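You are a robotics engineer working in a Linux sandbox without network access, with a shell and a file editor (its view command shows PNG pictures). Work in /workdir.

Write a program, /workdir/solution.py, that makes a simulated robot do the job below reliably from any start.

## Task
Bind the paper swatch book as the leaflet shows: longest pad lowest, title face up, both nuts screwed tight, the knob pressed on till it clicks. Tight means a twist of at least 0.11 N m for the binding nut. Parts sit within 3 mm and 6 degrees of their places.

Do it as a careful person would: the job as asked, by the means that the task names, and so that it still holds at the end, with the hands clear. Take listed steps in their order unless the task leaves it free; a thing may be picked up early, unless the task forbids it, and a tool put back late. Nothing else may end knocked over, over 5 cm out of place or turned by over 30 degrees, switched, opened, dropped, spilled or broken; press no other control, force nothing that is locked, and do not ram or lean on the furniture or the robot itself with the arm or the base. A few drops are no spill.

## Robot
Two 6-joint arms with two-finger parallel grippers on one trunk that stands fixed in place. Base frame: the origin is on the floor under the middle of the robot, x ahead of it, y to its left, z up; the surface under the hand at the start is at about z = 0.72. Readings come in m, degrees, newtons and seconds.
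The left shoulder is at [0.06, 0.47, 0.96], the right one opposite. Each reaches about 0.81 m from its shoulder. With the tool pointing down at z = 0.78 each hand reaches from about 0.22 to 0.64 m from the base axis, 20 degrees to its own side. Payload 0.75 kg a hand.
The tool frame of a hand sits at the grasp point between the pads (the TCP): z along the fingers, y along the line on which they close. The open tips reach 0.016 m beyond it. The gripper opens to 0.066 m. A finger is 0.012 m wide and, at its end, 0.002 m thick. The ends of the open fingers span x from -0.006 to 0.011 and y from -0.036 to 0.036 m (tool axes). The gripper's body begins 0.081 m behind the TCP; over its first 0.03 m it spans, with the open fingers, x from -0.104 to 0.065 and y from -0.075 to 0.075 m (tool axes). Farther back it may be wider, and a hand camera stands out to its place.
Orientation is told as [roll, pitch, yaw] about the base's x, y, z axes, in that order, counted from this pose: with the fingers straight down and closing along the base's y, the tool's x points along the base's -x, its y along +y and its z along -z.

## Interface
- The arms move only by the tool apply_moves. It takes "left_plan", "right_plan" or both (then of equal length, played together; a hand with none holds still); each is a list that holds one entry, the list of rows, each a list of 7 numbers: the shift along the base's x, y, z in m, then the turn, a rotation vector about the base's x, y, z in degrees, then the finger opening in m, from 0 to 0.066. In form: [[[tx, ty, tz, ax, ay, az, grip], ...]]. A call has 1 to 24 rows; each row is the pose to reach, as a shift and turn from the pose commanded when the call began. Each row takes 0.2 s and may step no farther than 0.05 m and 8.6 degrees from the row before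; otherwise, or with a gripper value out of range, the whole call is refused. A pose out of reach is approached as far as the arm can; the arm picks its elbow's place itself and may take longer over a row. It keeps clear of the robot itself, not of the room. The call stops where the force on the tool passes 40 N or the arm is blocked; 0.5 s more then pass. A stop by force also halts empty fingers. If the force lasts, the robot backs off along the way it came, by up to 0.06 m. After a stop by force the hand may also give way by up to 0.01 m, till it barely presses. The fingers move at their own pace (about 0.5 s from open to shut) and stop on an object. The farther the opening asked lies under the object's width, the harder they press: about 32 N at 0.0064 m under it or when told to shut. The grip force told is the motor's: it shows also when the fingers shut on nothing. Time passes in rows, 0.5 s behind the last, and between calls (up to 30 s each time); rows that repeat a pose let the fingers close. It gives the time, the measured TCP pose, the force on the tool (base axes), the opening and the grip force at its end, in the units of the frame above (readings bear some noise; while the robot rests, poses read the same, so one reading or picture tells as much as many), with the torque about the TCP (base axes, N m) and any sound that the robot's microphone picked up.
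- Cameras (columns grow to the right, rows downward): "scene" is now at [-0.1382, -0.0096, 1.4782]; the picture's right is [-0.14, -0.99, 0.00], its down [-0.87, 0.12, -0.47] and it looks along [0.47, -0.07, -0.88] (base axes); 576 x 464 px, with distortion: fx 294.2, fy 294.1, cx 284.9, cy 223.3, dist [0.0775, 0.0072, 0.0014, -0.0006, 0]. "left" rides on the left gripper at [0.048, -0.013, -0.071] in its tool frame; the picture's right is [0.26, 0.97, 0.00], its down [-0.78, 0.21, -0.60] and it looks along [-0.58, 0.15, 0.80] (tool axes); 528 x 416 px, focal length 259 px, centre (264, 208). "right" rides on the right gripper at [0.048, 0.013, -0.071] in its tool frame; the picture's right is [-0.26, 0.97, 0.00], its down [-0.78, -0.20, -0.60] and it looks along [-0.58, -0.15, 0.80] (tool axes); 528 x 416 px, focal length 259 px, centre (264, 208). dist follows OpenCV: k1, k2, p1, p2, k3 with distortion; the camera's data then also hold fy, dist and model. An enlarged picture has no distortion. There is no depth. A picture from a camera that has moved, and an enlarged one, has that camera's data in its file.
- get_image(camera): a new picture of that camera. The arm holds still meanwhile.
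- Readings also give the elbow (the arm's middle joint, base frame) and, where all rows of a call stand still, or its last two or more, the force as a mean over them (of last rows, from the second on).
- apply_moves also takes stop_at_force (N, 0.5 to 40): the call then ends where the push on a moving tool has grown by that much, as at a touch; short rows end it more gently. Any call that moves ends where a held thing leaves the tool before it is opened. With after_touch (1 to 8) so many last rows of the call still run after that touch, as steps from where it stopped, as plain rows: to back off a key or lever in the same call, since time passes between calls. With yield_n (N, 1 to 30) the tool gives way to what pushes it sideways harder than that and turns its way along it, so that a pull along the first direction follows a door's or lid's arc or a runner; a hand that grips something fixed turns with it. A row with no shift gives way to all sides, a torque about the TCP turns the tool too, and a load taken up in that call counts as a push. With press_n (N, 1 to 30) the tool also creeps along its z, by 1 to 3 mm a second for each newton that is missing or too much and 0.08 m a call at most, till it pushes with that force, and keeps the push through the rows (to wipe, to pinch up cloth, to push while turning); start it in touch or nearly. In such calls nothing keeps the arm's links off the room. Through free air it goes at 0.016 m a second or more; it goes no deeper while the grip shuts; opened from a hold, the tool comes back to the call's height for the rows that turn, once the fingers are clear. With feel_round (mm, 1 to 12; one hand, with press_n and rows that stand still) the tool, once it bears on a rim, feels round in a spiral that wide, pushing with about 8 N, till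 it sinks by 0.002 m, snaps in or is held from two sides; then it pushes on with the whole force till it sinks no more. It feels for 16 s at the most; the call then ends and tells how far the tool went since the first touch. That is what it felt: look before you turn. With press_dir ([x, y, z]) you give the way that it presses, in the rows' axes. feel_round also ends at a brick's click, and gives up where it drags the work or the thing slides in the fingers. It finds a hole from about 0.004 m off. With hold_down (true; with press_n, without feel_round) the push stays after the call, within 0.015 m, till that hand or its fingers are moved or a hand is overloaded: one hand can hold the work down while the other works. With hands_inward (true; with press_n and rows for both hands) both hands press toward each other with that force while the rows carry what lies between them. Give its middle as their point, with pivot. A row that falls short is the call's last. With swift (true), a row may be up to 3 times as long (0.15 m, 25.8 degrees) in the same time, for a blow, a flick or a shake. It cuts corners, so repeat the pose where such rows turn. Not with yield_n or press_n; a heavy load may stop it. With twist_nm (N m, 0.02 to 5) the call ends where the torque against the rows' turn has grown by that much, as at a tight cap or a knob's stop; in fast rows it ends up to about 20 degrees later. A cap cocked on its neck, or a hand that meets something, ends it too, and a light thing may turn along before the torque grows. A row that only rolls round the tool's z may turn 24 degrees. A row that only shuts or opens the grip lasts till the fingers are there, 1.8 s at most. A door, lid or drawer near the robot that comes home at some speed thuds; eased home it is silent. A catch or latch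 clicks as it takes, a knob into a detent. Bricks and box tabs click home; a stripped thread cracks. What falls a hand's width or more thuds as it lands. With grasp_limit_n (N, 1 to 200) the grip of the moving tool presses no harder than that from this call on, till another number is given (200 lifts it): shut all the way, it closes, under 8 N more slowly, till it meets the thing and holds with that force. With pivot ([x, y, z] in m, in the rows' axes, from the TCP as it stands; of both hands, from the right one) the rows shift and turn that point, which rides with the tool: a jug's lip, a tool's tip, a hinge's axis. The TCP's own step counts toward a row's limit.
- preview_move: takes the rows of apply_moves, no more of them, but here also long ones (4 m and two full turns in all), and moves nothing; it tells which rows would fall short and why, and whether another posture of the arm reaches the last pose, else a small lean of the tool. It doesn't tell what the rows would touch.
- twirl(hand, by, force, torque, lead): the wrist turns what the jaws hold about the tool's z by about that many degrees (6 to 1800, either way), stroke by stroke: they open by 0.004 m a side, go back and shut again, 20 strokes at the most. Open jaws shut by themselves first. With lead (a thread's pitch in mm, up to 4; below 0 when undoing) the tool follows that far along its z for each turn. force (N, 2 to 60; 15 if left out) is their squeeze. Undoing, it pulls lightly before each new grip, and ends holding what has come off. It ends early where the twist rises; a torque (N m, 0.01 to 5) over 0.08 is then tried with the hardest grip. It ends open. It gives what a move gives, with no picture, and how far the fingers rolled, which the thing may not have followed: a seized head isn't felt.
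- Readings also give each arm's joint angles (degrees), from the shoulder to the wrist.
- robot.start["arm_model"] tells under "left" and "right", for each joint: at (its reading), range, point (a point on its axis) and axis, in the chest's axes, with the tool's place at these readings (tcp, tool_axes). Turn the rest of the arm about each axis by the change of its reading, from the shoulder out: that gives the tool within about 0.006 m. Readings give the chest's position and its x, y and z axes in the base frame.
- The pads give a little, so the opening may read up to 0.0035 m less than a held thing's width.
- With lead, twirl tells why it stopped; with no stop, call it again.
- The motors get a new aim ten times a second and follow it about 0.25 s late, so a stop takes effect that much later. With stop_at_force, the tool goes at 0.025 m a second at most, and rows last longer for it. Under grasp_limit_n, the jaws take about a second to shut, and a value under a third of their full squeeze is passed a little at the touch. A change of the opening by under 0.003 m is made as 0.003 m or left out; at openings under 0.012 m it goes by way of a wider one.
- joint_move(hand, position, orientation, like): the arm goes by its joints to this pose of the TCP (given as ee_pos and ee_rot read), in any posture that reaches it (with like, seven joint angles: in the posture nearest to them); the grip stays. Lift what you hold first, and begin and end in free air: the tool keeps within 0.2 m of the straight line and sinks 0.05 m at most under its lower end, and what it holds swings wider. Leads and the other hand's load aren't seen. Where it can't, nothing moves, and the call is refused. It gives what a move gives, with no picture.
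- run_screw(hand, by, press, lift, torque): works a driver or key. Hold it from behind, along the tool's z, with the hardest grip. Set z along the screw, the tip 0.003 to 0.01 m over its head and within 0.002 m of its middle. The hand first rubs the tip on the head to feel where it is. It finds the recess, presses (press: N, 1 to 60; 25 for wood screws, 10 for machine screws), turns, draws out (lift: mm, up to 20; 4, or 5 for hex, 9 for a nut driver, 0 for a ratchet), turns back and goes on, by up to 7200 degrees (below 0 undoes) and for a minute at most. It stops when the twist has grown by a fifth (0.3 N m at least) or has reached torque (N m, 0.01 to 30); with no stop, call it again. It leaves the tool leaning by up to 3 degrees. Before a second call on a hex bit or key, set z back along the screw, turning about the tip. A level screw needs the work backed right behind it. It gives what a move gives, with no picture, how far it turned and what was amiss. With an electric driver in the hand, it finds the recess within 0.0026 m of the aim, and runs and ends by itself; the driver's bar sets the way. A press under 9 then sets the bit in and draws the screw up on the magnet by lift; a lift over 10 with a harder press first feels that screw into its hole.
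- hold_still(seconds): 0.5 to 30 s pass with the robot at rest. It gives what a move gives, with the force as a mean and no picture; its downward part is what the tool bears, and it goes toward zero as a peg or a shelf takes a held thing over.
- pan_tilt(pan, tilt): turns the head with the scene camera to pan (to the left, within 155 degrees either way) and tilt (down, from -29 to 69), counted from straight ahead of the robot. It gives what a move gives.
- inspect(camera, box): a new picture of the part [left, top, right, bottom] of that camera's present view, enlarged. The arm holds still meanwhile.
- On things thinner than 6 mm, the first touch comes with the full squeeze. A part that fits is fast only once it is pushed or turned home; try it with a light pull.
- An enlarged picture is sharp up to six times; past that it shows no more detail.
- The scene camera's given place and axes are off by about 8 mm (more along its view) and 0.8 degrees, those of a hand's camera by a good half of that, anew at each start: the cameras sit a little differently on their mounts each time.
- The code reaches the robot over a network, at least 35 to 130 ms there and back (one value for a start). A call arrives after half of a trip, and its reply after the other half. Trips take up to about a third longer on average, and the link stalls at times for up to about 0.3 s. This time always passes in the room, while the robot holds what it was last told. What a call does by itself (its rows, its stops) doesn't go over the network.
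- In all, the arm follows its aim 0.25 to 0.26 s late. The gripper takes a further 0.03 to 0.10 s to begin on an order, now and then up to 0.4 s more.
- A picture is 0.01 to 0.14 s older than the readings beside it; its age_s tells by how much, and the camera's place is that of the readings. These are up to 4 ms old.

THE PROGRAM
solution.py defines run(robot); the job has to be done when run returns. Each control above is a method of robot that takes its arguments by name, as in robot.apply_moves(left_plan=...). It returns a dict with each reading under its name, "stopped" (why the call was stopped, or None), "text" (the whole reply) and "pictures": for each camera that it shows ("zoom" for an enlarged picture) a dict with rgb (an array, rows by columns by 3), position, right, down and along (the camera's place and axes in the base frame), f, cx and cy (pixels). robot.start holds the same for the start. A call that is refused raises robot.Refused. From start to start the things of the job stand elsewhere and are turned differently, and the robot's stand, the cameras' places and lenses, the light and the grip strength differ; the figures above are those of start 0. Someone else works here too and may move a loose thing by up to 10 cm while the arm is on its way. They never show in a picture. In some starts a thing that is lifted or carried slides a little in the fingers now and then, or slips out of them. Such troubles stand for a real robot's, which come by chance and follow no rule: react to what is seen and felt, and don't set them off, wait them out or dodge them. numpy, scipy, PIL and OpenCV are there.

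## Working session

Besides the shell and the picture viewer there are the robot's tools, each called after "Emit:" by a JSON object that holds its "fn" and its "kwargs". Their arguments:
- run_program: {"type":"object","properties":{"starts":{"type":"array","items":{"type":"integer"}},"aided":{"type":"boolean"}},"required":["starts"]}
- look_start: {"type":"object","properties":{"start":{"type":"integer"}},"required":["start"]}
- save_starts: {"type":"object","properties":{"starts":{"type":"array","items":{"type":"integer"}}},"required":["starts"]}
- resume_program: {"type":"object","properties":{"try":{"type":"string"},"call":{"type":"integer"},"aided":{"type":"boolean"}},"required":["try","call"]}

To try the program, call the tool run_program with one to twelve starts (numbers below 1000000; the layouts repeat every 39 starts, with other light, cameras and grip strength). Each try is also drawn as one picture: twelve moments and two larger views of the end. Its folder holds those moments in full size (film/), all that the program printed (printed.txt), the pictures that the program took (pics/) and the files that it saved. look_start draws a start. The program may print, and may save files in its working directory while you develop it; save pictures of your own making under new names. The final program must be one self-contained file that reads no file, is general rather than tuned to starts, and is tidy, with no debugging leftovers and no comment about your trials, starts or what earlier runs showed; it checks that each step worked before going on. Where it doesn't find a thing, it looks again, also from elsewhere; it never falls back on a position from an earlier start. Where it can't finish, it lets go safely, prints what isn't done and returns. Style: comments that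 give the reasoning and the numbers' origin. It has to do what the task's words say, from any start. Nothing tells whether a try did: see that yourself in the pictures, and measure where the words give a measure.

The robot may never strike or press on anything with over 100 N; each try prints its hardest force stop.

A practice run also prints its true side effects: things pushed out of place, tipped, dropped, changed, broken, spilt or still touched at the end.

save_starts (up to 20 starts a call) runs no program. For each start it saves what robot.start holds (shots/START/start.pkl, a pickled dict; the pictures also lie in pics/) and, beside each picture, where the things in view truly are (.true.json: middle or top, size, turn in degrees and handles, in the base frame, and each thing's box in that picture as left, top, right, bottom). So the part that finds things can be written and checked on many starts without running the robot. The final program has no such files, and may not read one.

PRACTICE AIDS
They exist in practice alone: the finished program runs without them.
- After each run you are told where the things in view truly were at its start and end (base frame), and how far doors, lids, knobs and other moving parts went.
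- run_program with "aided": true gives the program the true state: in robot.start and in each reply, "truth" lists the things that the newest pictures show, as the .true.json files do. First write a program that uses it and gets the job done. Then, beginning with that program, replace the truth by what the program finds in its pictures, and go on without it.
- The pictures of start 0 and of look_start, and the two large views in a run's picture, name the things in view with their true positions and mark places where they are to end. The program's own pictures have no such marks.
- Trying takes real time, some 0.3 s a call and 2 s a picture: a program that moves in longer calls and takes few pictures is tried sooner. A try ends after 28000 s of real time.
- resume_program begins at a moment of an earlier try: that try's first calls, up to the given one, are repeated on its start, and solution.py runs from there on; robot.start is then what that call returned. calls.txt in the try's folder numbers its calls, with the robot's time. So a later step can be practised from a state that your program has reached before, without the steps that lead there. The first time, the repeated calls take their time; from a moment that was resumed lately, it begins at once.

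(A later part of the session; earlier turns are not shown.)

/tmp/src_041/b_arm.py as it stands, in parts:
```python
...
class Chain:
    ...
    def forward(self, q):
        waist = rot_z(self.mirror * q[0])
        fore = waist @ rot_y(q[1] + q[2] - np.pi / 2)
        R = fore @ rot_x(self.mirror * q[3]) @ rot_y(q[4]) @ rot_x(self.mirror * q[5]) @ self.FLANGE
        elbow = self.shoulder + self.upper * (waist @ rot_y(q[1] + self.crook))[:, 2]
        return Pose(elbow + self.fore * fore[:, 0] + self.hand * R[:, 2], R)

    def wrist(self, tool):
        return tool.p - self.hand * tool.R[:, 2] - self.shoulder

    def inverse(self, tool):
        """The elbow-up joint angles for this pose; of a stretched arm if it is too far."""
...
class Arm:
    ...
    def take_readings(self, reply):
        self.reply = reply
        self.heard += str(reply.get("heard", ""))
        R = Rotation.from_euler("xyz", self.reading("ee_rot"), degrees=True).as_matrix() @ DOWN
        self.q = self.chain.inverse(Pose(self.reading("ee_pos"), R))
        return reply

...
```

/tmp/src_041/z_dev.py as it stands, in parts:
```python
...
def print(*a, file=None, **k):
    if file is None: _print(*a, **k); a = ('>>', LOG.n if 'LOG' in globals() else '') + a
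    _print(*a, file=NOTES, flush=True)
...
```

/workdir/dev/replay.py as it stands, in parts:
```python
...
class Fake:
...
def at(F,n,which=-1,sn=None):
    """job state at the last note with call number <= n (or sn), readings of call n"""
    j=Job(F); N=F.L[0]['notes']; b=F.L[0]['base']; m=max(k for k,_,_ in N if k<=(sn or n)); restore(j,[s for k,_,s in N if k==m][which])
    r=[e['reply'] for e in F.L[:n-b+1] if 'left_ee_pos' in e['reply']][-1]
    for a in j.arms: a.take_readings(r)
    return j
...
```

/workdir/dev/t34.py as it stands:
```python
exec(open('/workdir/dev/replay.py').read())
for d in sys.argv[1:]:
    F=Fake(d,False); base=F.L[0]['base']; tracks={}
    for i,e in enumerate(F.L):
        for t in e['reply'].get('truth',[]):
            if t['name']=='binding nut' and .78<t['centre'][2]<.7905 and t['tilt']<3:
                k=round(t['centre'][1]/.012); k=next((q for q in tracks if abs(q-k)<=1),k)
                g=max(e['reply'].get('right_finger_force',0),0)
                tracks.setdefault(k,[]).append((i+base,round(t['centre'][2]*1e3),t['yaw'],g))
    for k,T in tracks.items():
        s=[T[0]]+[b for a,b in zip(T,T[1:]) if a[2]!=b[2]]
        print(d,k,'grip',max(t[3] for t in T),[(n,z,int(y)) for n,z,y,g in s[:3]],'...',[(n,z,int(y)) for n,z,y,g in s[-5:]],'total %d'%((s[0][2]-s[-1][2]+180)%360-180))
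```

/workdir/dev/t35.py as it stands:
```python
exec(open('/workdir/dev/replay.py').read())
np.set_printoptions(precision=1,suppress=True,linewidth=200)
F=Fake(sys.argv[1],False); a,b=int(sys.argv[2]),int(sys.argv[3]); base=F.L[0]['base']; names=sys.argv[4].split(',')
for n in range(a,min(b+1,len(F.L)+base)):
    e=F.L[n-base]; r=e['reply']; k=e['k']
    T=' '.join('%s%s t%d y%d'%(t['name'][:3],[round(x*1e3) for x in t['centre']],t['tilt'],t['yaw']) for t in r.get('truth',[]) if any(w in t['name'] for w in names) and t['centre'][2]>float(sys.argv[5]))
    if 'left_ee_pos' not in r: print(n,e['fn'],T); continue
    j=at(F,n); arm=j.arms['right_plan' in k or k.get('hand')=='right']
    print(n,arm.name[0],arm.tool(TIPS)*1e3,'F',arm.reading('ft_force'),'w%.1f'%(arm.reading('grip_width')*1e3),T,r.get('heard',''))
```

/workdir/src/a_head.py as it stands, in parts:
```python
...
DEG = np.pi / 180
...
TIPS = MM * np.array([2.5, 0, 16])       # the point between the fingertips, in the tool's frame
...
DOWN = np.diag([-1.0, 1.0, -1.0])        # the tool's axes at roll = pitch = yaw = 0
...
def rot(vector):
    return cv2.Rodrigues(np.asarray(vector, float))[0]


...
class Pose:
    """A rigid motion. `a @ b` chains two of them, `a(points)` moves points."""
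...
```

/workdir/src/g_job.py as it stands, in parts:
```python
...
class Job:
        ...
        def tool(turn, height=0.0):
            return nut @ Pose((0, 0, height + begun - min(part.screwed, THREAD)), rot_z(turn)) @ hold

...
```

```bash
cd /workdir; cut -c1-150 runs/042_start36/notes.txt; python3 dev/t34.py 042
```

```text
546 plan first  l(661,93,719 y-22|x-1 h0 l40 lo9.0 o29 c0.7) l(411,33,729 y-120|x-1 h0 l40 lo9.0 o29 c0.0)
549 confirm first  [659.5 95.2 718.9|0.0 0.0 -22.5] 0.95
555 confirm first  [659.6 95.3 719.5|0.0 -0.0 -22.5] 0.97
557 confirm first  [659.6 95.3 719.7|0.0 0.0 -22.5] 0.86
559 grip first  14.4mm [-2.1 0.6 0.9|0.2 0.2 0.0]
562 held first  [414.9 33.7 749.7|1.0 -0.3 -120.3] 0.97 [0.1 0.0 0.0|0.0 -0.0 -0.0]
568 plan first  r(411,33,729 y60|x2 h0 l25 lo3.5 o29 c0.0) r(517,-14,776 y52|x2 h0 l25 lo3.5 o29 c0.1)
575 confirm first  [411.9 30.1 729.9|-0.0 -0.0 60.0] 0.75
577 confirm first  [412.0 30.0 730.8|-0.0 -0.0 60.0] 0.82
580 confirm first  [412.2 29.9 731.1|-0.0 -0.0 60.0] 0.81
582 grip first  14.8mm [-1.2 -0.1 0.9|0.2 0.2 -0.1]
584 held first  [504.9 -32.0 788.8|-0.4 0.3 51.8] 0.97 [0.4 -0.1 -0.0|-0.0 -0.0 0.0]
584 book first  [518.0 -31.4 725.3|0.0 -0.0 -1.4] 0.97 0.51
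589 felt first  [3.2 4.8 4.3] [8.9, 8.5, -1.6]
592 held first  [505.2 -29.5 793.3|-0.1 -0.3 50.9] 0.74 [-0.0 0.5 0.0|0.0 0.0 0.0]
592 book first  [517.9 -31.5 725.3|0.0 -0.0 -1.4] 0.97 0.50
595 hover [-0.3 0.7 3.1]
599 touched [ 1.2 0.4 -3.9] [1.6, 1.8, 9.1]
599 entered first  True [ 1.2 0.4 -3.9] [1.6, 1.8, 9.1]
601 down first  [ 1.3 0.6 -3.7] [1.3, 0.1, 6.6]
607 sight 1.00 [0.8 -0.2 4.3|-0.0 0.0 -0.0]
609 sight 0.96 [0.2 -0.7 3.9|-0.0 0.0 0.0]
611 sight 0.97 [-0.5 -0.3 2.8|0.0 0.0 -0.0]
611 nut right [0.4 -0.1 3.3|0.0 0.0 0.0]
618 stroke 105 True 0.21 0.12 [-1.2 -0.1 -2.4] 28.80
622 stroke 105 True 0.18 0.09 [-0.9 -0.2 -2.7] 29.30
626 stroke 105 True 0.20 0.10 [-1.  0.1 -2.2] 29.10
630 stroke 105 True 0.14 0.06 [-0.7 -0. -2.9] 29.00
634 stroke 105 True 0.20 0.11 [-1.1 0.6 -2.7] 29.20
638 stroke 105 True 0.17 0.06 [-1.6 -0.1 -3.3] 29.40
642 stroke 105 True 0.14 0.06 [-0.9 -0.7 -3.2] 28.40
646 stroke 105 True 0.21 0.12 [-0.6 0.2 -2.5] 29.10
650 stroke 105 True 0.26 0.14 [-1.9 0.8 -3.3] 29.00
654 stroke 105 True 0.19 0.11 [-1.2 -0.9 -3.8] 28.70
658 stroke 105 True 0.21 0.11 [-1.2 -0. -2.9] 28.80
662 stroke 105 True 0.17 0.08 [-1.2 -0.6 -3.8] 29.30
666 stroke 105 True 0.25 0.15 [-1.5 0.9 -3.1] 29.00
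670 stroke 105 True 0.21 0.12 [-0.8 -0.8 -3.5] 28.60
674 stroke 105 True 0.26 0.17 [-1.  0.3 -2.5] 28.90
678 stroke 105 True 0.22 0.13 [-1.3 0.5 -3.2] 28.80
682 stroke 105 True 0.21 0.11 [-1.1 0.4 -3.2] 29.30
686 stroke 105 True 0.18 0.10 [-0.9 -0.8 -3.7] 28.60
690 stroke 105 True 0.24 0.13 [-1.7 0. -3.3] 29.20
694 stroke 105 True 0.23 0.14 [-1.3 0.4 -3.3] 29.00
698 stroke 105 True 0.22 0.14 [-0.5 -0.9 -3.2] 29.30
702 stroke 105 True 0.26 0.19 [-0.2 -1. -2.2] 29.20
706 stroke 59 True 0.17 0.14 [ 0.3 -0.8 -0.6] 28.70
709 stroke 59 False 0.13 0.06 [-2.2 1.5 -0.7] 0.0mm
712 stroke 59 True 0.23 0.20 [ 0.2 -1. -1.8] 29.10
715 stroke 59 False 0.15 0.09 [-1.7 1.2 -1. ] 0.0mm
718 stroke 59 True 0.26 0.23 [-0.2 -1. -1.4] 28.90
721 stroke 59 False 0.11 0.06 [-0.8 1.8 -1.8] 0.10
724 stroke 59 True 0.25 0.22 [-0.2 -1.1 -1.7] 28.60
727 stroke 59 False 0.11 0.04 [-1.9 1.8 -0.6] 0.0mm
727 twist 0.106
730 stroke 105 True 0.37 0.30 [ 0.4 -0.4 -1.6] 29.20
734 stroke 59 True 0.26 0.23 [-0.3 -1.1 -1.3] 28.60
737 stroke 59 False 0.11 0.05 [-1.4 2.1 -1.3] 0.10
740 stroke 59 True 0.27 0.23 [ 0.3 -0.6 -1.8] 29.10
743 stroke 59 False 0.13 0.07 [-2.  1.9 0. ] 0.0mm
746 stroke 59 True 0.26 0.23 [ 0.1 -0.6 -1.2] 29.20
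749 stroke 59 False 0.10 0.06 [-0.3 0.8 -1.4] 0.0mm
752 stroke 59 True 0.30 0.27 [ 0.9 -0.6 -2.2] 29.20
755 stroke 59 False 0.10 0.04 [-1.  1.5 -0.8] 0.0mm
755 twist 0.161
>> 756 The first nut is screwed down, with a twist of 0.16 N m.
756 fitted first 
756 plan second r(571,-47,729 y75|x2 h0 l35 lo3.5 o29 c0.5) r(517,-46,776 y29|x2 h0 l35 lo3.5 o29 c0.0)
760 confirm second [570.6 -47.2 728.4|0.0 -0.0 75.0] 0.76
764 confirm second [570.8 -47.2 728.5|0.0 -0.0 75.0] 0.71
766 confirm second [570.8 -47.7 728.7|0.0 -0.0 75.0] 0.66
768 grip second 14.8mm [-2.4 1.5 -0.2|0.4 0.2 -0.2]
771 held second [503.5 -54.7 794.8|0.1 -0.6 28.3] 0.95 [0.5 0.2 0.0|-0.0 -0.0 -0.0]
771 book second [518.5 -31.5 725.3|0.0 -0.0 -1.4] 0.97 0.80
775 felt second [2.9 6.3 1.6] [-2.4, -2.1, 5.2]
778 held second [503.1 -53.3 795.3|0.1 -0.6 28.9] 0.92 [0.3 0.2 0.0|0.0 0.0 -0.0]
778 book second [518.4 -31.4 725.3|0.0 -0.0 -1.4] 0.93 0.72
780 hover [-0.1 0.4 3.9]
782 touched [1.9 1. 0.2] [0.7, 1.1, 0.4]
783 pushed [1.8 0.6 0.1] [-2.6, -2.7, 4.5]
784 pushed [ 1.8 0.6 -0. ] [-5.9, -6.8, 6.9]
785 pushed [1.9 1. 0.1] [-4.4, -5.9, 2.7]
785 entered second False [1.9 1. 0.1] [-4.4, -5.9, 2.7]
788 held second [503.9 -54.1 796.2|0.5 -0.6 28.8] 0.90 [-0.0 0.0 0.0|0.0 0.0 -0.0]
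788 book second [518.2 -31.5 725.3|0.0 -0.0 -1.4] 1.00 0.60
796 hover [ 0.4 -0.4 3.5]
799 touched [ 1.8 0.4 -0.7] [-2.8, -2.8, 6.5]
800 pushed [ 0.7 -0.4 -2.9] [0.2, -1.0, 1.8]
800 entered second True [ 0.7 -0.4 -2.9] [0.2, -1.0, 1.8]
802 down second [ 0.1 -1. -3.5] [0.6, -1.7, 2.4]
808 sight 1.00 [1.0 -0.3 4.8|-0.0 0.0 0.0]
810 sight 0.96 [1.0 -1.1 3.8|-0.0 0.0 0.0]
812 sight 0.99 [-0.7 -0.5 3.2|-0.0 0.0 0.0]
812 nut right [0.5 -0.5 3.6|0.0 0.0 0.0]
>> 826 the fingers miss the second nut on its post; trying again
830 sight 1.00 [1.0 0.5 5.0|0.0 -0.0 -0.0]
832 sight 0.99 [0.4 0.1 3.8|-0.0 0.0 0.0]
834 sight 0.96 [-0.6 0.4 3.3|0.0 0.0 -0.0]
834 nut right [0.3 0.6 3.7|0.0 0.0 0.0]
842 stroke 119 True 0.18 0.10 [-1.8 0. -0. ] 28.80
846 stroke 119 True 0.13 0.07 [-0.5 -1.3 -0.1] 29.30
850 stroke 119 True 0.19 0.11 [-0.9 -0.4 0.3] 29.50
854 stroke 119 True 0.15 0.08 [-1.1 -0.6 -0.3] 28.90
858 stroke 119 True 0.16 0.07 [-1.2 -0.2 -0.5] 29.40
862 stroke 119 True 0.17 0.09 [-1.3 -0.2 -0.6] 29.10
866 stroke 119 True 0.16 0.08 [-1.5 -0.1 -0.2] 29.70
870 stroke 119 True 0.10 0.05 [-0.2 -1. -0.6] 29.00
874 stroke 119 True 0.15 0.09 [-0.1 -0.1 0.4] 28.90
878 stroke 119 True 0.18 0.11 [-0.8 -0.6 0.1] 28.80
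882 stroke 119 True 0.12 0.06 [ 0. -0.8 0.2] 29.00
886 stroke 119 True 0.16 0.09 [-1. -0.5 -1.4] 29.60
890 stroke 119 True 0.16 0.08 [-1.8 -0.1 -0.7] 29.60
894 stroke 119 True 0.19 0.12 [-0.5 -0.8 -0.8] 29.10
898 stroke 119 True 0.20 0.13 [-0.8 -0.1 -0.9] 28.50
902 stroke 119 True 0.18 0.11 [-1.1 -1.3 -0.7] 28.90
906 stroke 119 True 0.18 0.11 [-0.7 -0.9 -1.3] 29.10
910 stroke 119 True 0.26 0.18 [-1.4 -0.2 -0.7] 29.00
914 stroke 119 True 0.19 0.15 [ 1.1 -1.4 -0.1] 29.00
918 stroke 119 True 0.20 0.17 [ 1.5 -1.8 -0.4] 28.60
922 stroke 59 True 0.20 0.18 [ 0.9 -1.1 1. ] 28.60
925 stroke 59 False 0.09 0.05 [-0.8 1.  1.1] 0.10
928 stroke 59 True 0.14 0.13 [ 1.2 -0.9 0.4] 29.00
931 stroke 59 False 0.09 0.06 [0. 0.3 2.2] 0.0mm
934 stroke 59 True 0.13 0.12 [ 1. -1.3 0.9] 29.10
937 stroke 59 False 0.14 0.09 [-1.3 1.6 1.4] 0.10
940 stroke 59 True 0.16 0.15 [ 0.9 -1.2 0.7] 28.50
943 stroke 59 False 0.11 0.07 [-0.5 0.4 2.2] 0.10
943 twist 0.053
946 stroke 119 True 0.26 0.22 [ 1. -1.5 -0.2] 28.40
950 stroke 59 True 0.20 0.18 [-0.3 -1.2 0.5] 29.00
953 stroke 59 False 0.06 0.03 [-0.2 0.2 1.3] 0.0mm
956 stroke 59 True 0.16 0.14 [ 0.8 -0.9 0.5] 29.30
959 stroke 59 False 0.11 0.07 [-0.7 1.3 2.3] 0.10
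962 stroke 59 True 0.18 0.17 [ 0.9 -1.1 1.2] 29.30
965 stroke 59 False 0.03 -0.01 [-0.9 1.4 1.8] 0.0mm
968 stroke 59 True 0.18 0.17 [ 0.5 -1.2 1. ] 29.00
971 stroke 59 False 0.12 0.08 [-1.3 0.9 1.8] 0.0mm
971 twist 0.101
974 stroke 119 True 0.24 0.19 [ 0.4 -1.5 0.4] 28.90
978 stroke 59 True 0.14 0.13 [ 0.8 -0.8 1.1] 29.30
981 stroke 59 False 0.06 0.02 [-0.8 0.7 2. ] 0.10
984 stroke 59 True 0.19 0.18 [ 1.4 -1.  0.8] 29.10
987 stroke 59 False 0.13 0.10 [-0.5 -0.1 1.9] 0.10
990 stroke 59 True 0.26 0.24 [-0.1 -1.2 -0.1] 28.80
993 stroke 59 False 0.12 0.08 [-1.  0.4 1.8] 0.0mm
996 stroke 59 True 0.17 0.15 [ 0.5 -1.  0.4] 29.00
999 stroke 59 False 0.05 0.02 [-0.3 -0.2 1.6] 0.0mm
999 twist 0.100
1002 stroke 119 True 0.16 0.13 [ 1.5 -1.6 -0.5] 28.50
>> 1004 The second nut is screwed down, with a twist of 0.10 N m.
1004 fitted second
1004 plan knob r(523,-424,718 y-135|x2 h0 l20 lo6.5 o32 c0.0) r(370,-28,735 y-24|x2 h0 l20 lo6.5 o32 c0.0)
1007 confirm knob [526.7 -423.2 717.2|0.0 -0.0 -135.0] 1.00
1009 confirm knob [526.7 -423.7 716.6|0.0 -0.0 -135.0] 1.00
1012 confirm knob [527.3 -423.4 716.5|0.0 -0.0 -135.0] 1.00
1014 grip knob 16.3mm [1.6 -1.5 -2.5|-0.6 -0.3 0.0]
1016 held knob [351.6 -16.6 753.8|0.5 -0.4 -23.8] 0.89 [0.1 0.6 0.1|-0.0 -0.0 0.0]
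1016 book knob [518.2 -31.6 725.3|0.0 -0.0 -1.4] 0.97 1.00
1025 felt knob [-0.1 6.1 -2.2] [-3.6, -5.4, 7.1]
1028 held knob [352.2 -19.1 750.8|0.2 -0.3 -24.0] 1.00 [0.2 -0.4 -0.1|0.0 0.0 0.0]
1028 book knob [518.3 -32.0 725.3|0.0 -0.0 -1.4] 0.95 1.00
1040 hover [0.6 0.4 2.6]
1045 touched [ 0.5 1. -6.1] [1.1, 3.5, 7.3]
1045 entered knob True [ 0.5 1. -6.1] [1.1, 3.5, 7.3]
1047 down knob [ 0.8 0.9 -6. ] [-0.5, 1.2, 3.5]
1052 confirm knob [370.0 -27.3 734.1|0.0 -0.0 -38.9] 0.76
1057 push [ 0.1 -0.1 0.9] [0.1, -0.7, 8.2]
1058 push [ 0.2 -0.2 0.9] [2.2, 2.9, 11.2]
>> 1059 1059 HEARD snap
1059 push [-0.1 -0.4 -0.4] [3.6, 6.2, 14.0]
1060 fitted knob
>> 1061 cpu 7
042 -1 grip 29.9 [(597, 790, -23), (618, 789, -127), (619, 789, -128)] ... [(986, 783, -46), (990, 783, -47), (992, 783, -46), (996, 783, -47), (1059, 783, -46)] total 23
042 -3 grip 29.9 [(800, 790, -172), (826, 789, -170), (841, 789, -171)] ... [(970, 783, 173), (974, 783, 172), (990, 783, 171), (991, 783, 172), (996, 783, 171)] total 17
```

```bash
cd /workdir; python3 dev/t35.py 042 593 601 nut,strip .77 | cut -c1-150;  python3 dev/t35.py 042 779 802 nut,strip .77 | cut -c1-180; python3 dev/t35.py 042 812 827 nut,strip .77 | cut -c1-180
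```

```text
593 r [519.6 -15.6 800.6] F [-10.3, -9.4, 1.2] w14.8 spi[515, -24, 775] t0 y-90 bin[515, -10, 801] t0 y-23 
594 r [520.  -15.1 801.6] F [-0.9, -1.4, -2.8] w14.8 spi[515, -24, 775] t0 y-90 bin[515, -10, 802] t0 y-23 
595 r [519.4 -14.7 795.2] F [1.4, 1.3, 1.9] w14.8 spi[515, -24, 775] t0 y-90 bin[514, -9, 796] t0 y-23 
596 r [519.5 -14.5 791.2] F [-8.2, -6.7, 1.8] w14.8 spi[515, -24, 775] t0 y-90 bin[514, -9, 792] t0 y-23 
597 r [520.5 -14.8 789.4] F [0.0, 1.0, 2.9] w14.8 spi[515, -24, 775] t0 y-90 bin[515, -9, 790] t1 y-23 
598 r [520.4 -14.6 788.4] F [0.1, 1.0, 6.6] w14.8 spi[515, -24, 775] t0 y-90 bin[515, -9, 789] t0 y-23 
599 r [520.5 -13.8 788.2] F [1.6, 1.8, 9.1] w14.8 spi[515, -23, 775] t1 y-90 bin[515, -8, 789] t1 y-23 
600 r [520.4 -13.7 788.3] F [-2.6, -2.5, 9.6] w14.8 spi[515, -23, 775] t1 y-90 bin[515, -8, 789] t1 y-23 
601 r [520.3 -13.6 788.4] F [1.3, 0.1, 6.6] w14.8 spi[515, -23, 775] t1 y-90 bin[515, -8, 789] t1 y-23 
779 r [520.5 -45.  801.7] F [-7.6, -7.1, 1.5] w14.8 spi[514, -24, 775] t0 y-90 bin[515, -9, 783] t0 y-46 bin[514, -39, 803] t1 y-174 
780 r [520.9 -44.8 795.1] F [-6.7, -7.2, 3.5] w14.8 spi[514, -24, 775] t0 y-90 bin[515, -9, 783] t0 y-46 bin[514, -39, 797] t1 y-174 
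781 r [522.5 -43.5 791.4] F [-0.6, -0.3, 3.3] w14.8 spi[514, -24, 775] t0 y-90 bin[515, -9, 783] t0 y-46 bin[516, -38, 793] t1 y-173 
782 r [522.4 -43.4 791.4] F [0.7, 1.1, 0.4] w14.8 spi[514, -24, 775] t0 y-90 bin[515, -9, 783] t0 y-46 bin[516, -38, 793] t1 y-174 
783 r [522.5 -43.7 791.3] F [-2.6, -2.7, 4.5] w14.8 spi[514, -24, 775] t0 y-90 bin[515, -9, 783] t0 y-46 bin[516, -38, 793] t1 y-174 
784 r [522.5 -43.7 791.2] F [-5.9, -6.8, 6.9] w14.8 spi[514, -24, 775] t0 y-90 bin[515, -9, 783] t0 y-46 bin[516, -38, 793] t1 y-174 
785 r [522.4 -43.4 791.3] F [-4.4, -5.9, 2.7] w14.8 spi[514, -24, 775] t0 y-90 bin[515, -9, 783] t0 y-46 bin[516, -38, 793] t1 y-174 
786 r [522.8 -43.9 807.3] F [7.9, 7.5, -3.5] w14.8 spi[514, -24, 775] t0 y-90 bin[515, -9, 783] t0 y-46 bin[516, -38, 809] t1 y-173 
787 r [507.1 -52.9 804.4] F [8.4, 7.7, -4.1] w14.8 spi[514, -24, 775] t0 y-90 bin[515, -9, 783] t0 y-46 bin[501, -47, 806] t1 y-173 
788 inspect spi[514, -24, 775] t0 y-90 bin[515, -9, 783] t0 y-46 bin[501, -47, 806] t1 y-173
789 r [520.4 -45.5 801.6] F [-7.3, -7.1, 0.8] w14.8 spi[514, -24, 775] t0 y-90 bin[515, -9, 783] t0 y-46 bin[514, -40, 803] t1 y-174 
790 r [522.2 -44.2 796.6] F [-4.1, -3.6, 3.3] w14.8 spi[514, -24, 775] t0 y-90 bin[515, -9, 783] t0 y-46 bin[515, -38, 798] t1 y-173 
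791 r [522.1 -44.  806.3] F [8.2, 9.1, -4.3] w14.8 spi[514, -24, 775] t0 y-90 bin[515, -9, 783] t0 y-46 bin[515, -38, 807] t1 y-174 
792 r [521.7 -45.9 794. ] F [-2.0, -1.9, 2.7] w14.8 spi[514, -24, 775] t0 y-90 bin[515, -9, 783] t0 y-46 bin[515, -40, 795] t1 y-174 
793 r [521.1 -45.1 803.3] F [-0.1, -0.2, -5.7] w14.8 spi[514, -24, 775] t0 y-90 bin[515, -9, 783] t0 y-46 bin[514, -39, 805] t1 y-174 
794 r [521.9 -44.2 797.1] F [-0.9, -1.3, 2.8] w14.8 spi[514, -24, 775] t0 y-90 bin[515, -9, 783] t0 y-46 bin[515, -38, 799] t1 y-173 
795 r [520.8 -43.7 803.3] F [4.4, 6.5, -4.4] w14.8 spi[514, -24, 775] t0 y-90 bin[515, -9, 783] t0 y-46 bin[514, -38, 805] t1 y-173 
796 r [521.6 -45.3 794.6] F [-2.3, -1.7, 2.8] w14.8 spi[514, -24, 775] t0 y-90 bin[515, -9, 783] t0 y-46 bin[515, -40, 796] t1 y-173 
797 r [522.6 -43.5 792.5] F [0.5, 2.1, 2.6] w14.8 spi[514, -24, 775] t0 y-90 bin[515, -9, 783] t0 y-46 bin[516, -38, 794] t1 y-174 
798 r [522.  -44.1 790.8] F [-1.0, -0.7, 3.8] w14.8 spi[514, -24, 775] t0 y-90 bin[515, -9, 783] t0 y-46 bin[515, -38, 792] t1 y-173 
799 r [522.4 -44.  790.4] F [-2.8, -2.8, 6.5] w14.8 spi[514, -24, 775] t0 y-90 bin[515, -9, 783] t0 y-46 bin[515, -38, 792] t1 y-172 
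800 r [521.8 -45.2 788.3] F [0.2, -1.0, 1.8] w14.8 spi[514, -24, 775] t1 y-90 bin[515, -9, 783] t1 y-46 bin[515, -39, 790] t1 y-172 
801 r [521.8 -45.3 788. ] F [-2.5, -2.4, 4.5] w14.8 spi[514, -24, 775] t1 y-90 bin[515, -10, 783] t1 y-46 bin[515, -39, 789] t1 y-172 
802 r [521.6 -46.  787.7] F [0.6, -1.7, 2.4] w14.8 spi[514, -25, 775] t0 y-90 bin[515, -10, 783] t0 y-46 bin[515, -40, 789] t0 y-172 
812 inspect spi[514, -25, 775] t0 y-90 bin[515, -10, 783] t0 y-46 bin[515, -40, 789] t0 y-172
813 r [520.2 -46.4 805.3] F [-2.8, -4.4, 3.4] w22.8 spi[514, -25, 775] t0 y-90 bin[515, -10, 783] t0 y-46 bin[515, -40, 789] t0 y-172 
814 r [519.1 -47.4 807.9] F [6.1, 8.5, -3.8] w22.8 spi[514, -25, 775] t0 y-90 bin[515, -10, 783] t0 y-46 bin[515, -40, 789] t0 y-172 
815 r [519.6 -45.7 803.2] F [-9.3, -11.5, 2.4] w22.8 spi[514, -25, 775] t0 y-90 bin[515, -10, 783] t0 y-46 bin[515, -40, 789] t0 y-172 
816 r [519.6 -48.  810.6] F [-2.7, -2.7, -3.4] w22.8 spi[514, -25, 775] t0 y-90 bin[515, -10, 783] t0 y-46 bin[515, -40, 789] t0 y-172 
817 r [520.6 -46.2 804. ] F [-7.9, -10.3, 1.8] w22.8 spi[514, -25, 775] t0 y-90 bin[515, -10, 783] t0 y-46 bin[515, -40, 789] t0 y-172 
818 r [518.5 -47.8 807.8] F [-1.7, -1.8, -3.7] w22.8 spi[514, -25, 775] t0 y-90 bin[515, -10, 783] t0 y-46 bin[515, -40, 789] t0 y-172 
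819 r [521.3 -43.8 806.6] F [-2.5, -3.2, 1.6] w22.8 spi[514, -25, 775] t0 y-90 bin[515, -10, 783] t0 y-46 bin[515, -40, 789] t0 y-172 
820 r [520.9 -45.6 810.6] F [10.4, 14.2, -2.5] w22.8 spi[514, -25, 775] t0 y-90 bin[515, -10, 783] t0 y-46 bin[515, -40, 789] t0 y-172 
821 r [521.2 -45.3 808.8] F [6.9, 9.2, -0.7] w22.8 spi[514, -25, 775] t0 y-90 bin[515, -10, 783] t0 y-46 bin[515, -40, 789] t0 y-172 
822 r [520.8 -46.  808.3] F [9.6, 11.4, -0.9] w22.8 spi[514, -25, 775] t0 y-90 bin[515, -10, 783] t0 y-46 bin[515, -40, 789] t0 y-172 
823 r [519.5 -48.2 803.1] F [11.1, 14.1, -2.9] w22.8 spi[514, -25, 775] t0 y-90 bin[515, -10, 783] t0 y-46 bin[515, -40, 789] t0 y-172 
824 r [521.2 -45.4 795.4] F [-6.5, -8.8, 1.6] w22.8 spi[514, -25, 775] t0 y-90 bin[515, -10, 783] t0 y-46 bin[515, -40, 789] t0 y-172 
825 r [520.3 -45.8 794.5] F [-12.1, -8.4, 1.9] w22.8 spi[514, -25, 775] t0 y-90 bin[515, -10, 783] t0 y-46 bin[515, -40, 789] t0 y-172 
826 r [523.2 -49.  796.5] F [-7.8, -6.0, 2.2] w0.0 spi[514, -24, 775] t0 y-90 bin[515, -9, 783] t0 y-46 bin[515, -39, 789] t0 y-170 
827 r [523.7 -48.8 797.4] F [1.1, 0.4, 0.0] w22.0 spi[514, -24, 775] t0 y-90 bin[515, -9, 783] t0 y-46 bin[515, -39, 789] t0 y-170 
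```

```bash
cd /workdir; cat > dev/t38.py <<'E'
exec(open('/workdir/dev/replay.py').read())
np.set_printoptions(precision=1,suppress=True,linewidth=220)
F=Fake(sys.argv[1],False); a,b=int(sys.argv[2]),int(sys.argv[3]); base=F.L[0]['base']
j=at(F,a); arm=j.arms[sys.argv[4]=='r']; N=F.L[0]['notes']; cmd=arm.chain.forward(arm.command); print(arm.lag/DEG, arm.chain.range.T/DEG)
n0=max(k for k,_,_ in N if k<=a)
for n in range(n0+1,b+1):
    e=F.L[n-base]; r=e['reply']; k=e['k']
    if 'left_ee_pos' not in r: continue
    arm.take_readings(r)
    if e['fn']=='joint_move':
        if k['hand']==arm.name: cmd=Pose(k['position'],Rotation.from_euler('xyz',k['orientation'],degrees=True).as_matrix()@DOWN)
    elif arm.name+'_plan' in k:
        row=np.array(k[arm.name+'_plan'][0][-1]); cmd=Pose(cmd.p+row[:3],rot(row[3:6]*DEG)@cmd.R)
    qc=arm.chain.inverse(cmd)
    if n>=a: print(n,len(k.get(arm.name+'_plan',[[]])[0]),'q',arm.q/DEG,'cmd-q',(qc-arm.q)/DEG,'tip',arm.tool(TIPS)*1e3,'wrist %.3f'%np.linalg.norm(arm.chain.wrist(cmd)),[l for l in r['text'].split('\n') if 'short' in l or 'reach' in l][:1])
E
python3 dev/t38.py 042 812 842 r
```

```text
[[-0.3 -2.2 -1.  -0.2 -0.4 -0.2]
 [ 0.3 -0.6 -0.3  0.1  0.   0.1]] [[-175. -104.    2. -175. -105. -175.]
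 [ 175.   70.  178.  175.  126.  175.]]
813 2 q [ 52.2  58.7  44.7 -29.5  67.4  77.8] cmd-q [ 0.  -0.8  0.  -0.3 -0.4  0.2] tip [520.2 -46.4 805.3] wrist 0.580 []
814 2 q [ 52.2  58.3  44.8 -29.3  67.9  77.5] cmd-q [-0.2 -2.4 -0.2 -0.1 -0.  -0.3] tip [519.1 -47.4 807.9] wrist 0.580 []
815 2 q [ 52.2  58.9  44.6 -29.3  67.3  77.5] cmd-q [-0.3 -0.8 -0.4 -0.6 -0.5  0.5] tip [519.6 -45.7 803.2] wrist 0.581 []
816 2 q [ 52.2  58.1  44.7 -29.4  68.2  77.1] cmd-q [-0.3 -2.2 -0.2 -0.1 -0.3  0.1] tip [519.6 -48.  810.6] wrist 0.580 []
817 3 q [ 52.2  58.9  44.6 -29.5  67.3  77.7] cmd-q [ 0.2 -0.9 -0.4 -0.4 -0.6  0.4] tip [520.6 -46.2 804. ] wrist 0.581 []
818 2 q [ 52.2  58.7  44.  -29.   68.7  77. ] cmd-q [-0.  -2.8  0.5 -0.4 -0.9  0.2] tip [518.5 -47.8 807.8] wrist 0.580 []
819 2 q [ 52.2  58.7  44.4 -29.3  67.   77.4] cmd-q [-0.3 -0.8 -0.2 -0.6 -0.2  0.8] tip [521.3 -43.8 806.6] wrist 0.581 []
820 2 q [ 52.2  58.4  44.2 -29.3  67.9  77.3] cmd-q [-0.3 -2.7  0.5 -0.5 -0.4  0.5] tip [520.9 -45.6 810.6] wrist 0.580 []
821 3 q [ 52.2  58.4  44.6 -29.5  67.3  77.6] cmd-q [-0.  -1.8  0.4 -0.6 -0.5  0.6] tip [521.2 -45.3 808.8] wrist 0.580 []
822 2 q [ 52.2  58.4  44.6 -29.5  67.5  77.6] cmd-q [-0.  -2.1  0.5 -0.6 -0.7  0.7] tip [520.8 -46.  808.3] wrist 0.579 []
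823 2 q [ 52.2  58.4  45.7 -29.8  66.9  78.1] cmd-q [-0.  -2.1 -0.4 -0.3 -0.1  0.2] tip [519.5 -48.2 803.1] wrist 0.579 []
824 4 q [ 52.2  59.2  45.7 -30.1  65.4  79. ] cmd-q [ 0.1 -0.4 -1.2 -0.4  0.   0.2] tip [521.2 -45.4 795.4] wrist 0.580 []
825 17 q [ 34.3  59.2  45.7  30.9  65.6 -80. ] cmd-q [-0.4 -0.3 -1.3  0.6  0.2 -0.6] tip [520.3 -45.8 794.5] wrist 0.581 []
826 2 q [ 33.7  59.3  45.2  31.2  66.2 -80.2] cmd-q [ 0.2 -0.4 -0.8  0.2 -0.4 -0.4] tip [523.2 -49.  796.5] wrist 0.581 []
827 2 q [ 33.8  59.3  45.1  31.2  66.2 -80.3] cmd-q [ 0.2 -0.4 -0.7  0.3 -0.4 -0.3] tip [523.7 -48.8 797.4] wrist 0.581 []
828 2 q [ 33.7  59.4  44.8  31.2  66.6 -80.3] cmd-q [ 0.2 -0.6 -0.4  0.3 -0.8 -0.4] tip [523.  -48.8 797.2] wrist 0.581 []
829 6 q [ 34.3  58.4  45.   30.3  67.4 -79.1] cmd-q [-0.  -1.   0.   0.7 -0.3 -0.5] tip [519.2 -46.5 805.8] wrist 0.580 []
831 19 q [43.1 44.2 73.2  0.9 32.1 -1.3] cmd-q [ 0.2 -0.9 -0.4 -0.5 -0.1  0.6] tip [519.2 -47.3 805.6] wrist 0.521 []
833 19 q [ 52.   58.   45.2 -29.3  67.3  77.7] cmd-q [ 0.2 -0.6 -0.2 -0.7 -0.2  0.5] tip [520.5 -47.4 809.3] wrist 0.580 []
835 2 q [ 52.   58.   45.4 -29.7  67.   77.9] cmd-q [ 0.2 -0.5 -0.4 -0.4  0.1  0.4] tip [521.7 -47.7 809. ] wrist 0.580 []
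836 2 q [ 52.2  58.3  45.1 -29.7  67.   77.8] cmd-q [ 0.4 -0.4 -0.4 -0.4  0.   0.5] tip [520.8 -45.8 807.8] wrist 0.580 []
837 2 q [ 52.3  58.3  44.4 -29.2  68.5  77.6] cmd-q [ 0.3 -2.4 -0.  -0.6 -0.7  0.2] tip [518.  -47.  809.4] wrist 0.581 []
838 2 q [ 52.3  58.4  45.4 -29.6  67.   78. ] cmd-q [-0.3 -0.5 -1.5 -0.5  0.1  0.3] tip [519.2 -46.3 804.8] wrist 0.581 []
839 4 q [ 52.2  59.9  45.  -29.9  65.9  78.4] cmd-q [-0.1 -0.7 -0.1 -0.5 -0.2  0.7] tip [520.4 -45.6 791.4] wrist 0.580 []
840 17 q [ 34.3  59.4  46.2  31.2  65.2 -80.2] cmd-q [-0.2 -0.2 -1.9  0.1  0.7 -0.2] tip [518.9 -46.2 790.3] wrist 0.581 []
841 2 q [ 34.3  59.8  45.3  30.9  66.  -80.3] cmd-q [-0.3 -0.6 -0.9  0.4 -0.1 -0.2] tip [519.4 -46.2 790.7] wrist 0.581 []
842 17 q [ 52.3  59.5  46.3 -29.9  65.3  78.5] cmd-q [ 0.2 -0.3 -2.  -0.5  0.6  0.6] tip [517.8 -46.3 789. ] wrist 0.581 []
```

```bash
cd /workdir; sed -i "s/'wrist %.3f'%np.linalg.norm(arm.chain.wrist(cmd)),/'w%.3f'%np.linalg.norm(arm.chain.wrist(cmd)),'J',np.array(r[arm.name+'_joint angles'])[[0,1,3,4,5,6]],/; s/,\[l for l in r\['text'\].*$/)/" dev/t38.py; python3 dev/t38.py 042 779 800 r | cut -c1-200; python3 dev/t38.py 042 815 824 r | cut -c1-200; python3 - <<'E'
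exec(open('/workdir/dev/replay.py').read())
F=Fake('042',False); print(F.L[818-546]['reply']['text'][:900]); print(F.L[818-546]['k'])
E
```

```text
[[-0.3 -2.4 -1.  -0.1 -0.2 -0.2]
 [ 0.3 -0.5 -0.4  0.2  0.   0.1]] [[-175. -104.    2. -175. -105. -175.]
 [ 175.   70.  178.  175.  126.  175.]]
779 4 q [  46.7   43.6   78.1  -22.4   26.  -145.2] cmd-q [-0.4 -0.5 -1.3  0.4  0.3 -0.6] tip [520.5 -45.  801.7] w0.509 J [  46.7   43.6   78.   -22.4   26.  -145.3]
780 2 q [  46.7   44.5   77.6  -22.5   25.8 -145.2] cmd-q [-0.4 -0.6 -0.8 -0.5 -0.6  0.5] tip [520.9 -44.8 795.1] w0.509 J [  46.7   44.5   77.6  -22.5   25.8 -145.3]
781 2 q [  46.7   45.    77.8  -24.    24.4 -143.8] cmd-q [-0.3 -0.6 -0.4  0.4  0.2 -0.4] tip [522.5 -43.5 791.4] w0.508 J [  46.6   45.    77.8  -23.8   24.4 -144. ]
782 2 q [  46.6   45.    77.6  -23.4   24.7 -144.2] cmd-q [-0.1 -1.3 -0.1 -0.4 -0.2  0.2] tip [522.4 -43.4 791.4] w0.507 J [  46.6   45.    77.7  -23.5   24.5 -144.1]
783 2 q [  46.7   45.    77.6  -23.7   24.7 -144. ] cmd-q [-0.1 -0.3 -0.2  0.3 -0.1 -0.3] tip [522.5 -43.7 791.3] w0.508 J [  46.6   45.    77.7  -23.6   24.6 -144.1]
784 2 q [  46.6   45.    77.7  -23.5   24.7 -144.2] cmd-q [-0.   0.  -0.1  0.2 -0.  -0.1] tip [522.5 -43.7 791.2] w0.507 J [  46.6   45.    77.7  -23.7   24.6 -144.1]
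785 2 q [  46.6   45.    77.6  -23.4   24.7 -144. ] cmd-q [-0.  -0.6 -0.4  0.1 -0.1 -0.3] tip [522.4 -43.4 791.3] w0.508 J [  46.6   45.    77.7  -23.3   24.6 -144.2]
786 3 q [  46.6   43.3   77.7  -22.2   26.1 -145.8] cmd-q [-0.2 -2.  -0.3  0.2  0.2 -0.1] tip [522.8 -43.9 807.3] w0.508 J [  46.6   43.2   77.8  -22.2   26.  -145.9]
787 5 q [  47.1   40.6   83.7  -25.6   23.1 -141.6] cmd-q [ 0.5 -2.1 -0.1 -0.6  0.   0.8] tip [507.1 -52.9 804.4] w0.489 J [  47.1   40.6   83.7  -25.6   23.  -141.7]
789 4 q [  46.7   43.5   78.2  -22.6   25.9 -145.2] cmd-q [-0.4 -0.5 -1.3  0.5  0.3 -0.6] tip [520.4 -45.5 801.6] w0.509 J [  46.7   43.5   78.2  -22.6   25.9 -145.2]
790 2 q [  46.6   44.4   77.7  -23.    25.4 -144.9] cmd-q [-0.2 -0.5 -0.8 -0.1 -0.2  0.2] tip [522.2 -44.2 796.6] w0.509 J [  46.6   44.4   77.7  -23.    25.4 -145. ]
791 2 q [  46.6   43.3   77.8  -22.2   26.  -145.5] cmd-q [ 0.1 -2.1 -0.4  0.1  0.3 -0.3] tip [522.1 -44.  806.3] w0.507 J [  46.6   43.3   77.9  -22.2   26.  -145.5]
792 3 q [  46.7   44.6   77.6  -23.2   25.9 -144.7] cmd-q [-0.1 -0.8 -0.1  0.1 -0.7 -0. ] tip [521.7 -45.9 794. ] w0.507 J [  46.6   44.6   77.6  -23.2   25.9 -144.7]
793 3 q [  46.7   43.5   77.7  -22.    26.6 -145.7] cmd-q [ 0.2 -2.2 -0.8 -0.1 -0.3 -0.1] tip [521.1 -45.1 803.3] w0.509 J [  46.6   43.5   77.7  -22.1   26.4 -145.6]
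794 3 q [  46.7   44.3   77.7  -22.8   25.5 -145.3] cmd-q [-0.1 -0.6 -0.2 -0.3 -0.4  0.6] tip [521.9 -44.2 797.1] w0.507 J [  46.6   44.3   77.7  -22.8   25.4 -145.3]
795 2 q [  46.7   43.6   77.7  -21.5   26.1 -146.3] cmd-q [-0.1 -2.2 -0.3 -0.6  0.2  0.5] tip [520.8 -43.7 803.3] w0.507 J [  46.6   43.5   77.7  -21.4   26.1 -146.5]
796 3 q [  46.6   44.5   77.7  -22.9   25.7 -145.1] cmd-q [-0.3 -0.7 -0.1 -0.2 -0.6  0.4] tip [521.6 -45.3 794.6] w0.507 J [  46.6   44.5   77.7  -23.1   25.6 -144.9]
797 2 q [  46.6   44.9   77.7  -23.4   24.6 -144.2] cmd-q [ 0.2 -0.6 -0.1 -0.2 -0.1  0. ] tip [522.6 -43.5 792.5] w0.507 J [  46.6   44.9   77.8  -23.7   24.6 -143.9]
798 2 q [  46.7   45.    77.8  -23.6   24.7 -144. ] cmd-q [-0.1 -0.5 -0.1 -0.2 -0.4  0.1] tip [522.  -44.1 790.8] w0.507 J [  46.6   45.    77.8  -23.5   24.7 -144.2]
799 2 q [  46.6   45.1   77.9  -23.8   24.4 -144.3] cmd-q [-0.  -0.3 -0.2 -0.2 -0.3  0.6] tip [522.4 -44.  790.4] w0.507 J [  46.6   45.    77.9  -23.8   24.3 -144.4]
800 2 q [  46.6   45.2   77.8  -23.6   24.7 -144.3] cmd-q [-0.  -0.5 -0.1 -0.2 -0.4  0. ] tip [521.8 -45.2 788.3] w0.507 J [  46.6   45.2   77.9  -23.6   24.6 -144.4]
[[-0.3 -2.2 -1.  -0.2 -0.4 -0.2]
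 [ 0.3 -0.6 -0.3  0.1  0.   0.1]] [[-175. -104.    2. -175. -105. -175.]
 [ 175.   70.  178.  175.  126.  175.]]
815 2 q [ 52.2  58.9  44.6 -29.3  67.3  77.5] cmd-q [-0.3 -0.8 -0.4 -0.6 -0.5  0.5] tip [519.6 -45.7 803.2] w0.581 J [ 52.2  58.8  44.8 -29.3  67.2  77.5]
816 2 q [ 52.2  58.1  44.7 -29.4  68.2  77.1] cmd-q [-0.3 -2.2 -0.2 -0.1 -0.3  0.1] tip [519.6 -48.  810.6] w0.580 J [ 52.1  58.   44.9 -29.3  68.1  77. ]
817 3 q [ 52.2  58.9  44.6 -29.5  67.3  77.7] cmd-q [ 0.2 -0.9 -0.4 -0.4 -0.6  0.4] tip [520.6 -46.2 804. ] w0.581 J [ 52.2  58.9  44.5 -29.4  67.4  77.6]
818 2 q [ 52.2  58.7  44.  -29.   68.7  77. ] cmd-q [-0.  -2.8  0.5 -0.4 -0.9  0.2] tip [518.5 -47.8 807.8] w0.580 J [ 52.1  58.7  44.  -29.   68.7  76.9]
819 2 q [ 52.2  58.7  44.4 -29.3  67.   77.4] cmd-q [-0.3 -0.8 -0.2 -0.6 -0.2  0.8] tip [521.3 -43.8 806.6] w0.581 J [ 52.2  58.6  44.5 -29.3  67.   77.3]
820 2 q [ 52.2  58.4  44.2 -29.3  67.9  77.3] cmd-q [-0.3 -2.7  0.5 -0.5 -0.4  0.5] tip [520.9 -45.6 810.6] w0.580 J [ 52.1  58.4  44.2 -29.3  67.9  77.3]
821 3 q [ 52.2  58.4  44.6 -29.5  67.3  77.6] cmd-q [-0.  -1.8  0.4 -0.6 -0.5  0.6] tip [521.2 -45.3 808.8] w0.580 J [ 52.1  58.3  44.7 -29.4  67.3  77.6]
822 2 q [ 52.2  58.4  44.6 -29.5  67.5  77.6] cmd-q [-0.  -2.1  0.5 -0.6 -0.7  0.7] tip [520.8 -46.  808.3] w0.579 J [ 52.1  58.3  44.7 -29.5  67.4  77.6]
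823 2 q [ 52.2  58.4  45.7 -29.8  66.9  78.1] cmd-q [-0.  -2.1 -0.4 -0.3 -0.1  0.2] tip [519.5 -48.2 803.1] w0.579 J [ 52.1  58.3  45.8 -29.8  66.8  78. ]
824 4 q [ 52.2  59.2  45.7 -30.1  65.4  79. ] cmd-q [ 0.1 -0.4 -1.2 -0.4  0.   0.2] tip [521.2 -45.4 795.4] w0.580 J [ 52.2  59.3  45.5 -30.   65.6  78.9]
time_s: 1209.9
left_ee_pos: [0.2628, 0.4165, 0.9686]
left_ee_rot: [-1.8, 9.2, -166.3]
left_ft_force: [-1.1, 0.1, 0.4]
left_ft_torque: [-0.01, 0.0, 0.0]
left_grip_width: 0.0296
left_finger_force: 0.1
left_joint angles: [21.2, -30.9, 0.0, 136.8, -7.3, 67.6, -142.6]
left_elbow: [-0.0361, 0.5071, 1.248]
right_ee_pos: [0.5084, -0.0399, 0.8246]
right_ee_rot: [-0.3, -29.0, -16.1]
right_ft_force: [-1.7, -1.8, -3.7]
right_ft_torque: [0.07, -0.1, -0.04]
right_grip_width: 0.0228
right_finger_force: 0.0
right_joint angles: [52.1, 58.7, 0.0, 44.0, -29.0, 68.7, 76.9]
right_elbow: [0.2361, -0.2429, 1.0649]
right joints allow a turn about the tool's z of: [90.0, -250.0]
chest position: [0.0001, -0.0001, 0.96]
chest axes: [[1.0, 0.0, 0.0], [0.0, 1.0, 0.0], [0.0, 0.0, 1.0]]
{'right_plan': [[[0.0006701086326513783, 0.0027167329544096445, 0.020480064253208807, 0.6764575736658803, -0.738509334180372, 0.3496747649346796, 0.0223], [0.00034978791986739477, -0.0021655403676280327, 0.018940123902540074, 0.341746595458884, -0.08664558009058435, -0.0372275873579773, 0.0223]]]}
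```

```bash
cd /workdir; for s in 8 20 31 36; do echo $s $(grep -E "entered|caught" runs/041_start$s/notes.txt | awk '{print substr($2,1,1) substr($3,1,3)}' | uniq -c | awk '{printf "%s:%s ",$2,$1}'); done; grep -h entered runs/041_start*/notes.txt | grep -v -E "first|second|knob" | sed 's/\[ */[/g' | cut -d'[' -f2,3 | tr -d '[]' | awk '{printf "%s(%.1f,%.1f|%.1f,%.1f,%.1f) ", ($6>-2.5?"MISS":""),$1,$2,$4,$5,$6}'; for s in 8 20 31 36; do echo; grep fitted runs/041_start$s/notes.txt | awk '{printf "%s ",$1}'; done
```

```text
8 e142:1 e134:1 e126:1 e118:1 e110:4 e102:1 e94:5 c94:1 e86:3 c86:1 e78:1 efro:1 espi:1 efir:1 esec:1 ekno:1
20 e142:1 c142:2 e134:1 c134:3 e126:1 c126:4 e118:1 e110:1 e102:1 e94:1 e86:1 e78:1 efro:1 cfro:1 espi:1 efir:1
31 e142:1 c142:2 e134:3 c134:1 e126:1 e118:3 e110:1 e102:1 e94:1 e86:1 e78:1 efro:2 espi:2
36 e142:1 e134:1 c134:8 e126:2 e118:1 c118:1 e110:1 e102:1 e94:1 c94:12 e86:1 c86:8 e78:2 efro:2 cfro:10 espi:2 efir:3
(-0.0,-0.4|-0.1,-0.1,-7.1) (-0.6,-0.6|-1.0,-1.2,-8.0) (-0.4,-0.0|-0.0,0.1,-6.0) (-0.3,-0.3|0.3,-0.1,-8.9) (0.3,0.2|-0.0,-0.4,-7.6) (-0.3,-0.1|0.6,0.0,-5.7) (0.1,-0.4|-1.0,1.5,-10.7) (-0.0,0.4|0.2,-0.9,-5.3) (-0.5,0.1|0.3,-0.0,-5.5) (0.2,0.9|0.3,-0.3,-2.9) (-0.5,-0.0|-0.1,0.1,-7.9) (-0.5,-0.2|-0.3,-0.0,-6.9) MISS(0.1,-0.4|1.9,0.6,-0.1) MISS(-0.3,-0.8|2.4,2.9,0.4) (-0.3,0.2|0.1,0.7,-4.9) (-0.7,-0.6|0.5,0.5,-6.7) MISS(-0.1,-0.4|1.7,1.0,0.2) MISS(-0.1,-0.2|1.7,2.3,0.7) (-0.3,-0.8|-0.4,-0.7,-6.4) (0.5,0.8|0.8,0.9,-3.7) (0.5,0.6|0.2,0.6,-6.4) (-0.1,-0.7|-0.4,-0.3,-6.0) (0.2,-0.8|-0.8,-0.6,-6.3) (-1.0,-0.3|-0.5,-0.8,-6.5) MISS(0.5,-0.0|1.8,2.0,-0.1) (0.3,0.2|0.6,1.0,-5.1) MISS(0.3,-0.6|1.2,0.9,0.7) (-0.4,-0.6|-0.3,-0.3,-7.3) (-0.2,0.5|0.1,-1.5,-7.6) (-0.2,-0.5|0.6,-0.2,-5.9) MISS(-0.9,0.0|1.3,2.4,0.7) (0.5,1.0|0.2,0.6,-4.2) (0.1,0.4|-0.6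,1.0,-9.2) (-0.1,0.1|0.2,-1.5,-2.8) (0.1,0.9|0.3,-1.0,-6.3) (0.1,-0.6|-0.2,-0.9,-6.0) (0.2,-0.6|0.5,-1.1,-3.9) MISS(-0.6,-0.2|0.7,1.0,-0.2) (-0.3,0.2|0.7,0.6,-3.3) MISS(0.7,0.1|1.2,1.8,-0.2) (0.7,-0.0|0.4,-0.7,-6.0) MISS(0.4,0.2|0.9,-0.8,-2.4) (0.2,0.8|1.2,-0.4,-2.9) (0.5,0.7|0.3,0.9,-5.2) (-0.1,0.5|0.4,0.1,-5.9) (-0.3,-0.2|-0.2,-0.6,-7.2) (-0.2,0.2|-0.0,0.2,-6.9) MISS(0.3,-0.0|0.8,0.8,-0.5) MISS(-0.6,-0.5|1.5,2.2,-0.2) MISS(-0.9,-0.6|0.2,0.8,-0.5) (-0.3,-0.0|0.7,-0.8,-6.5) (0.7,0.0|0.8,0.5,-5.3) MISS(-0.4,-0.1|1.3,0.9,-0.5) MISS(-0.5,-0.3|1.3,0.9,-0.5) MISS(-1.1,-0.5|1.1,1.0,-0.7) MISS(-0.2,0.3|2.0,2.3,-0.2) (0.5,-1.3|-0.3,-0.9,-6.6) MISS(-0.6,0.3|1.2,1.8,-0.2) MISS(-0.6,-0.2|1.0,1.0,-0.5) (-0.6,-0.3|-0.8,-0.1,-6.1) (0.1,1.0|0.7,0.3,-6.4) (-0.1,-0.1|0.2,0.1,-5.7) (0.3,0.6|-0.4,0.6,-6.1) 
100 129 158 208 252 284 356 414 438 459 500 854 981 1034 
92 142 189 231 258 289 312 347 372 400 436 723 >> >> 
104 143 176 278 309 339 389 442 471 499 542 >> >> 
101 150 207 251 281 310 362 413 445 498 546 >> 
```

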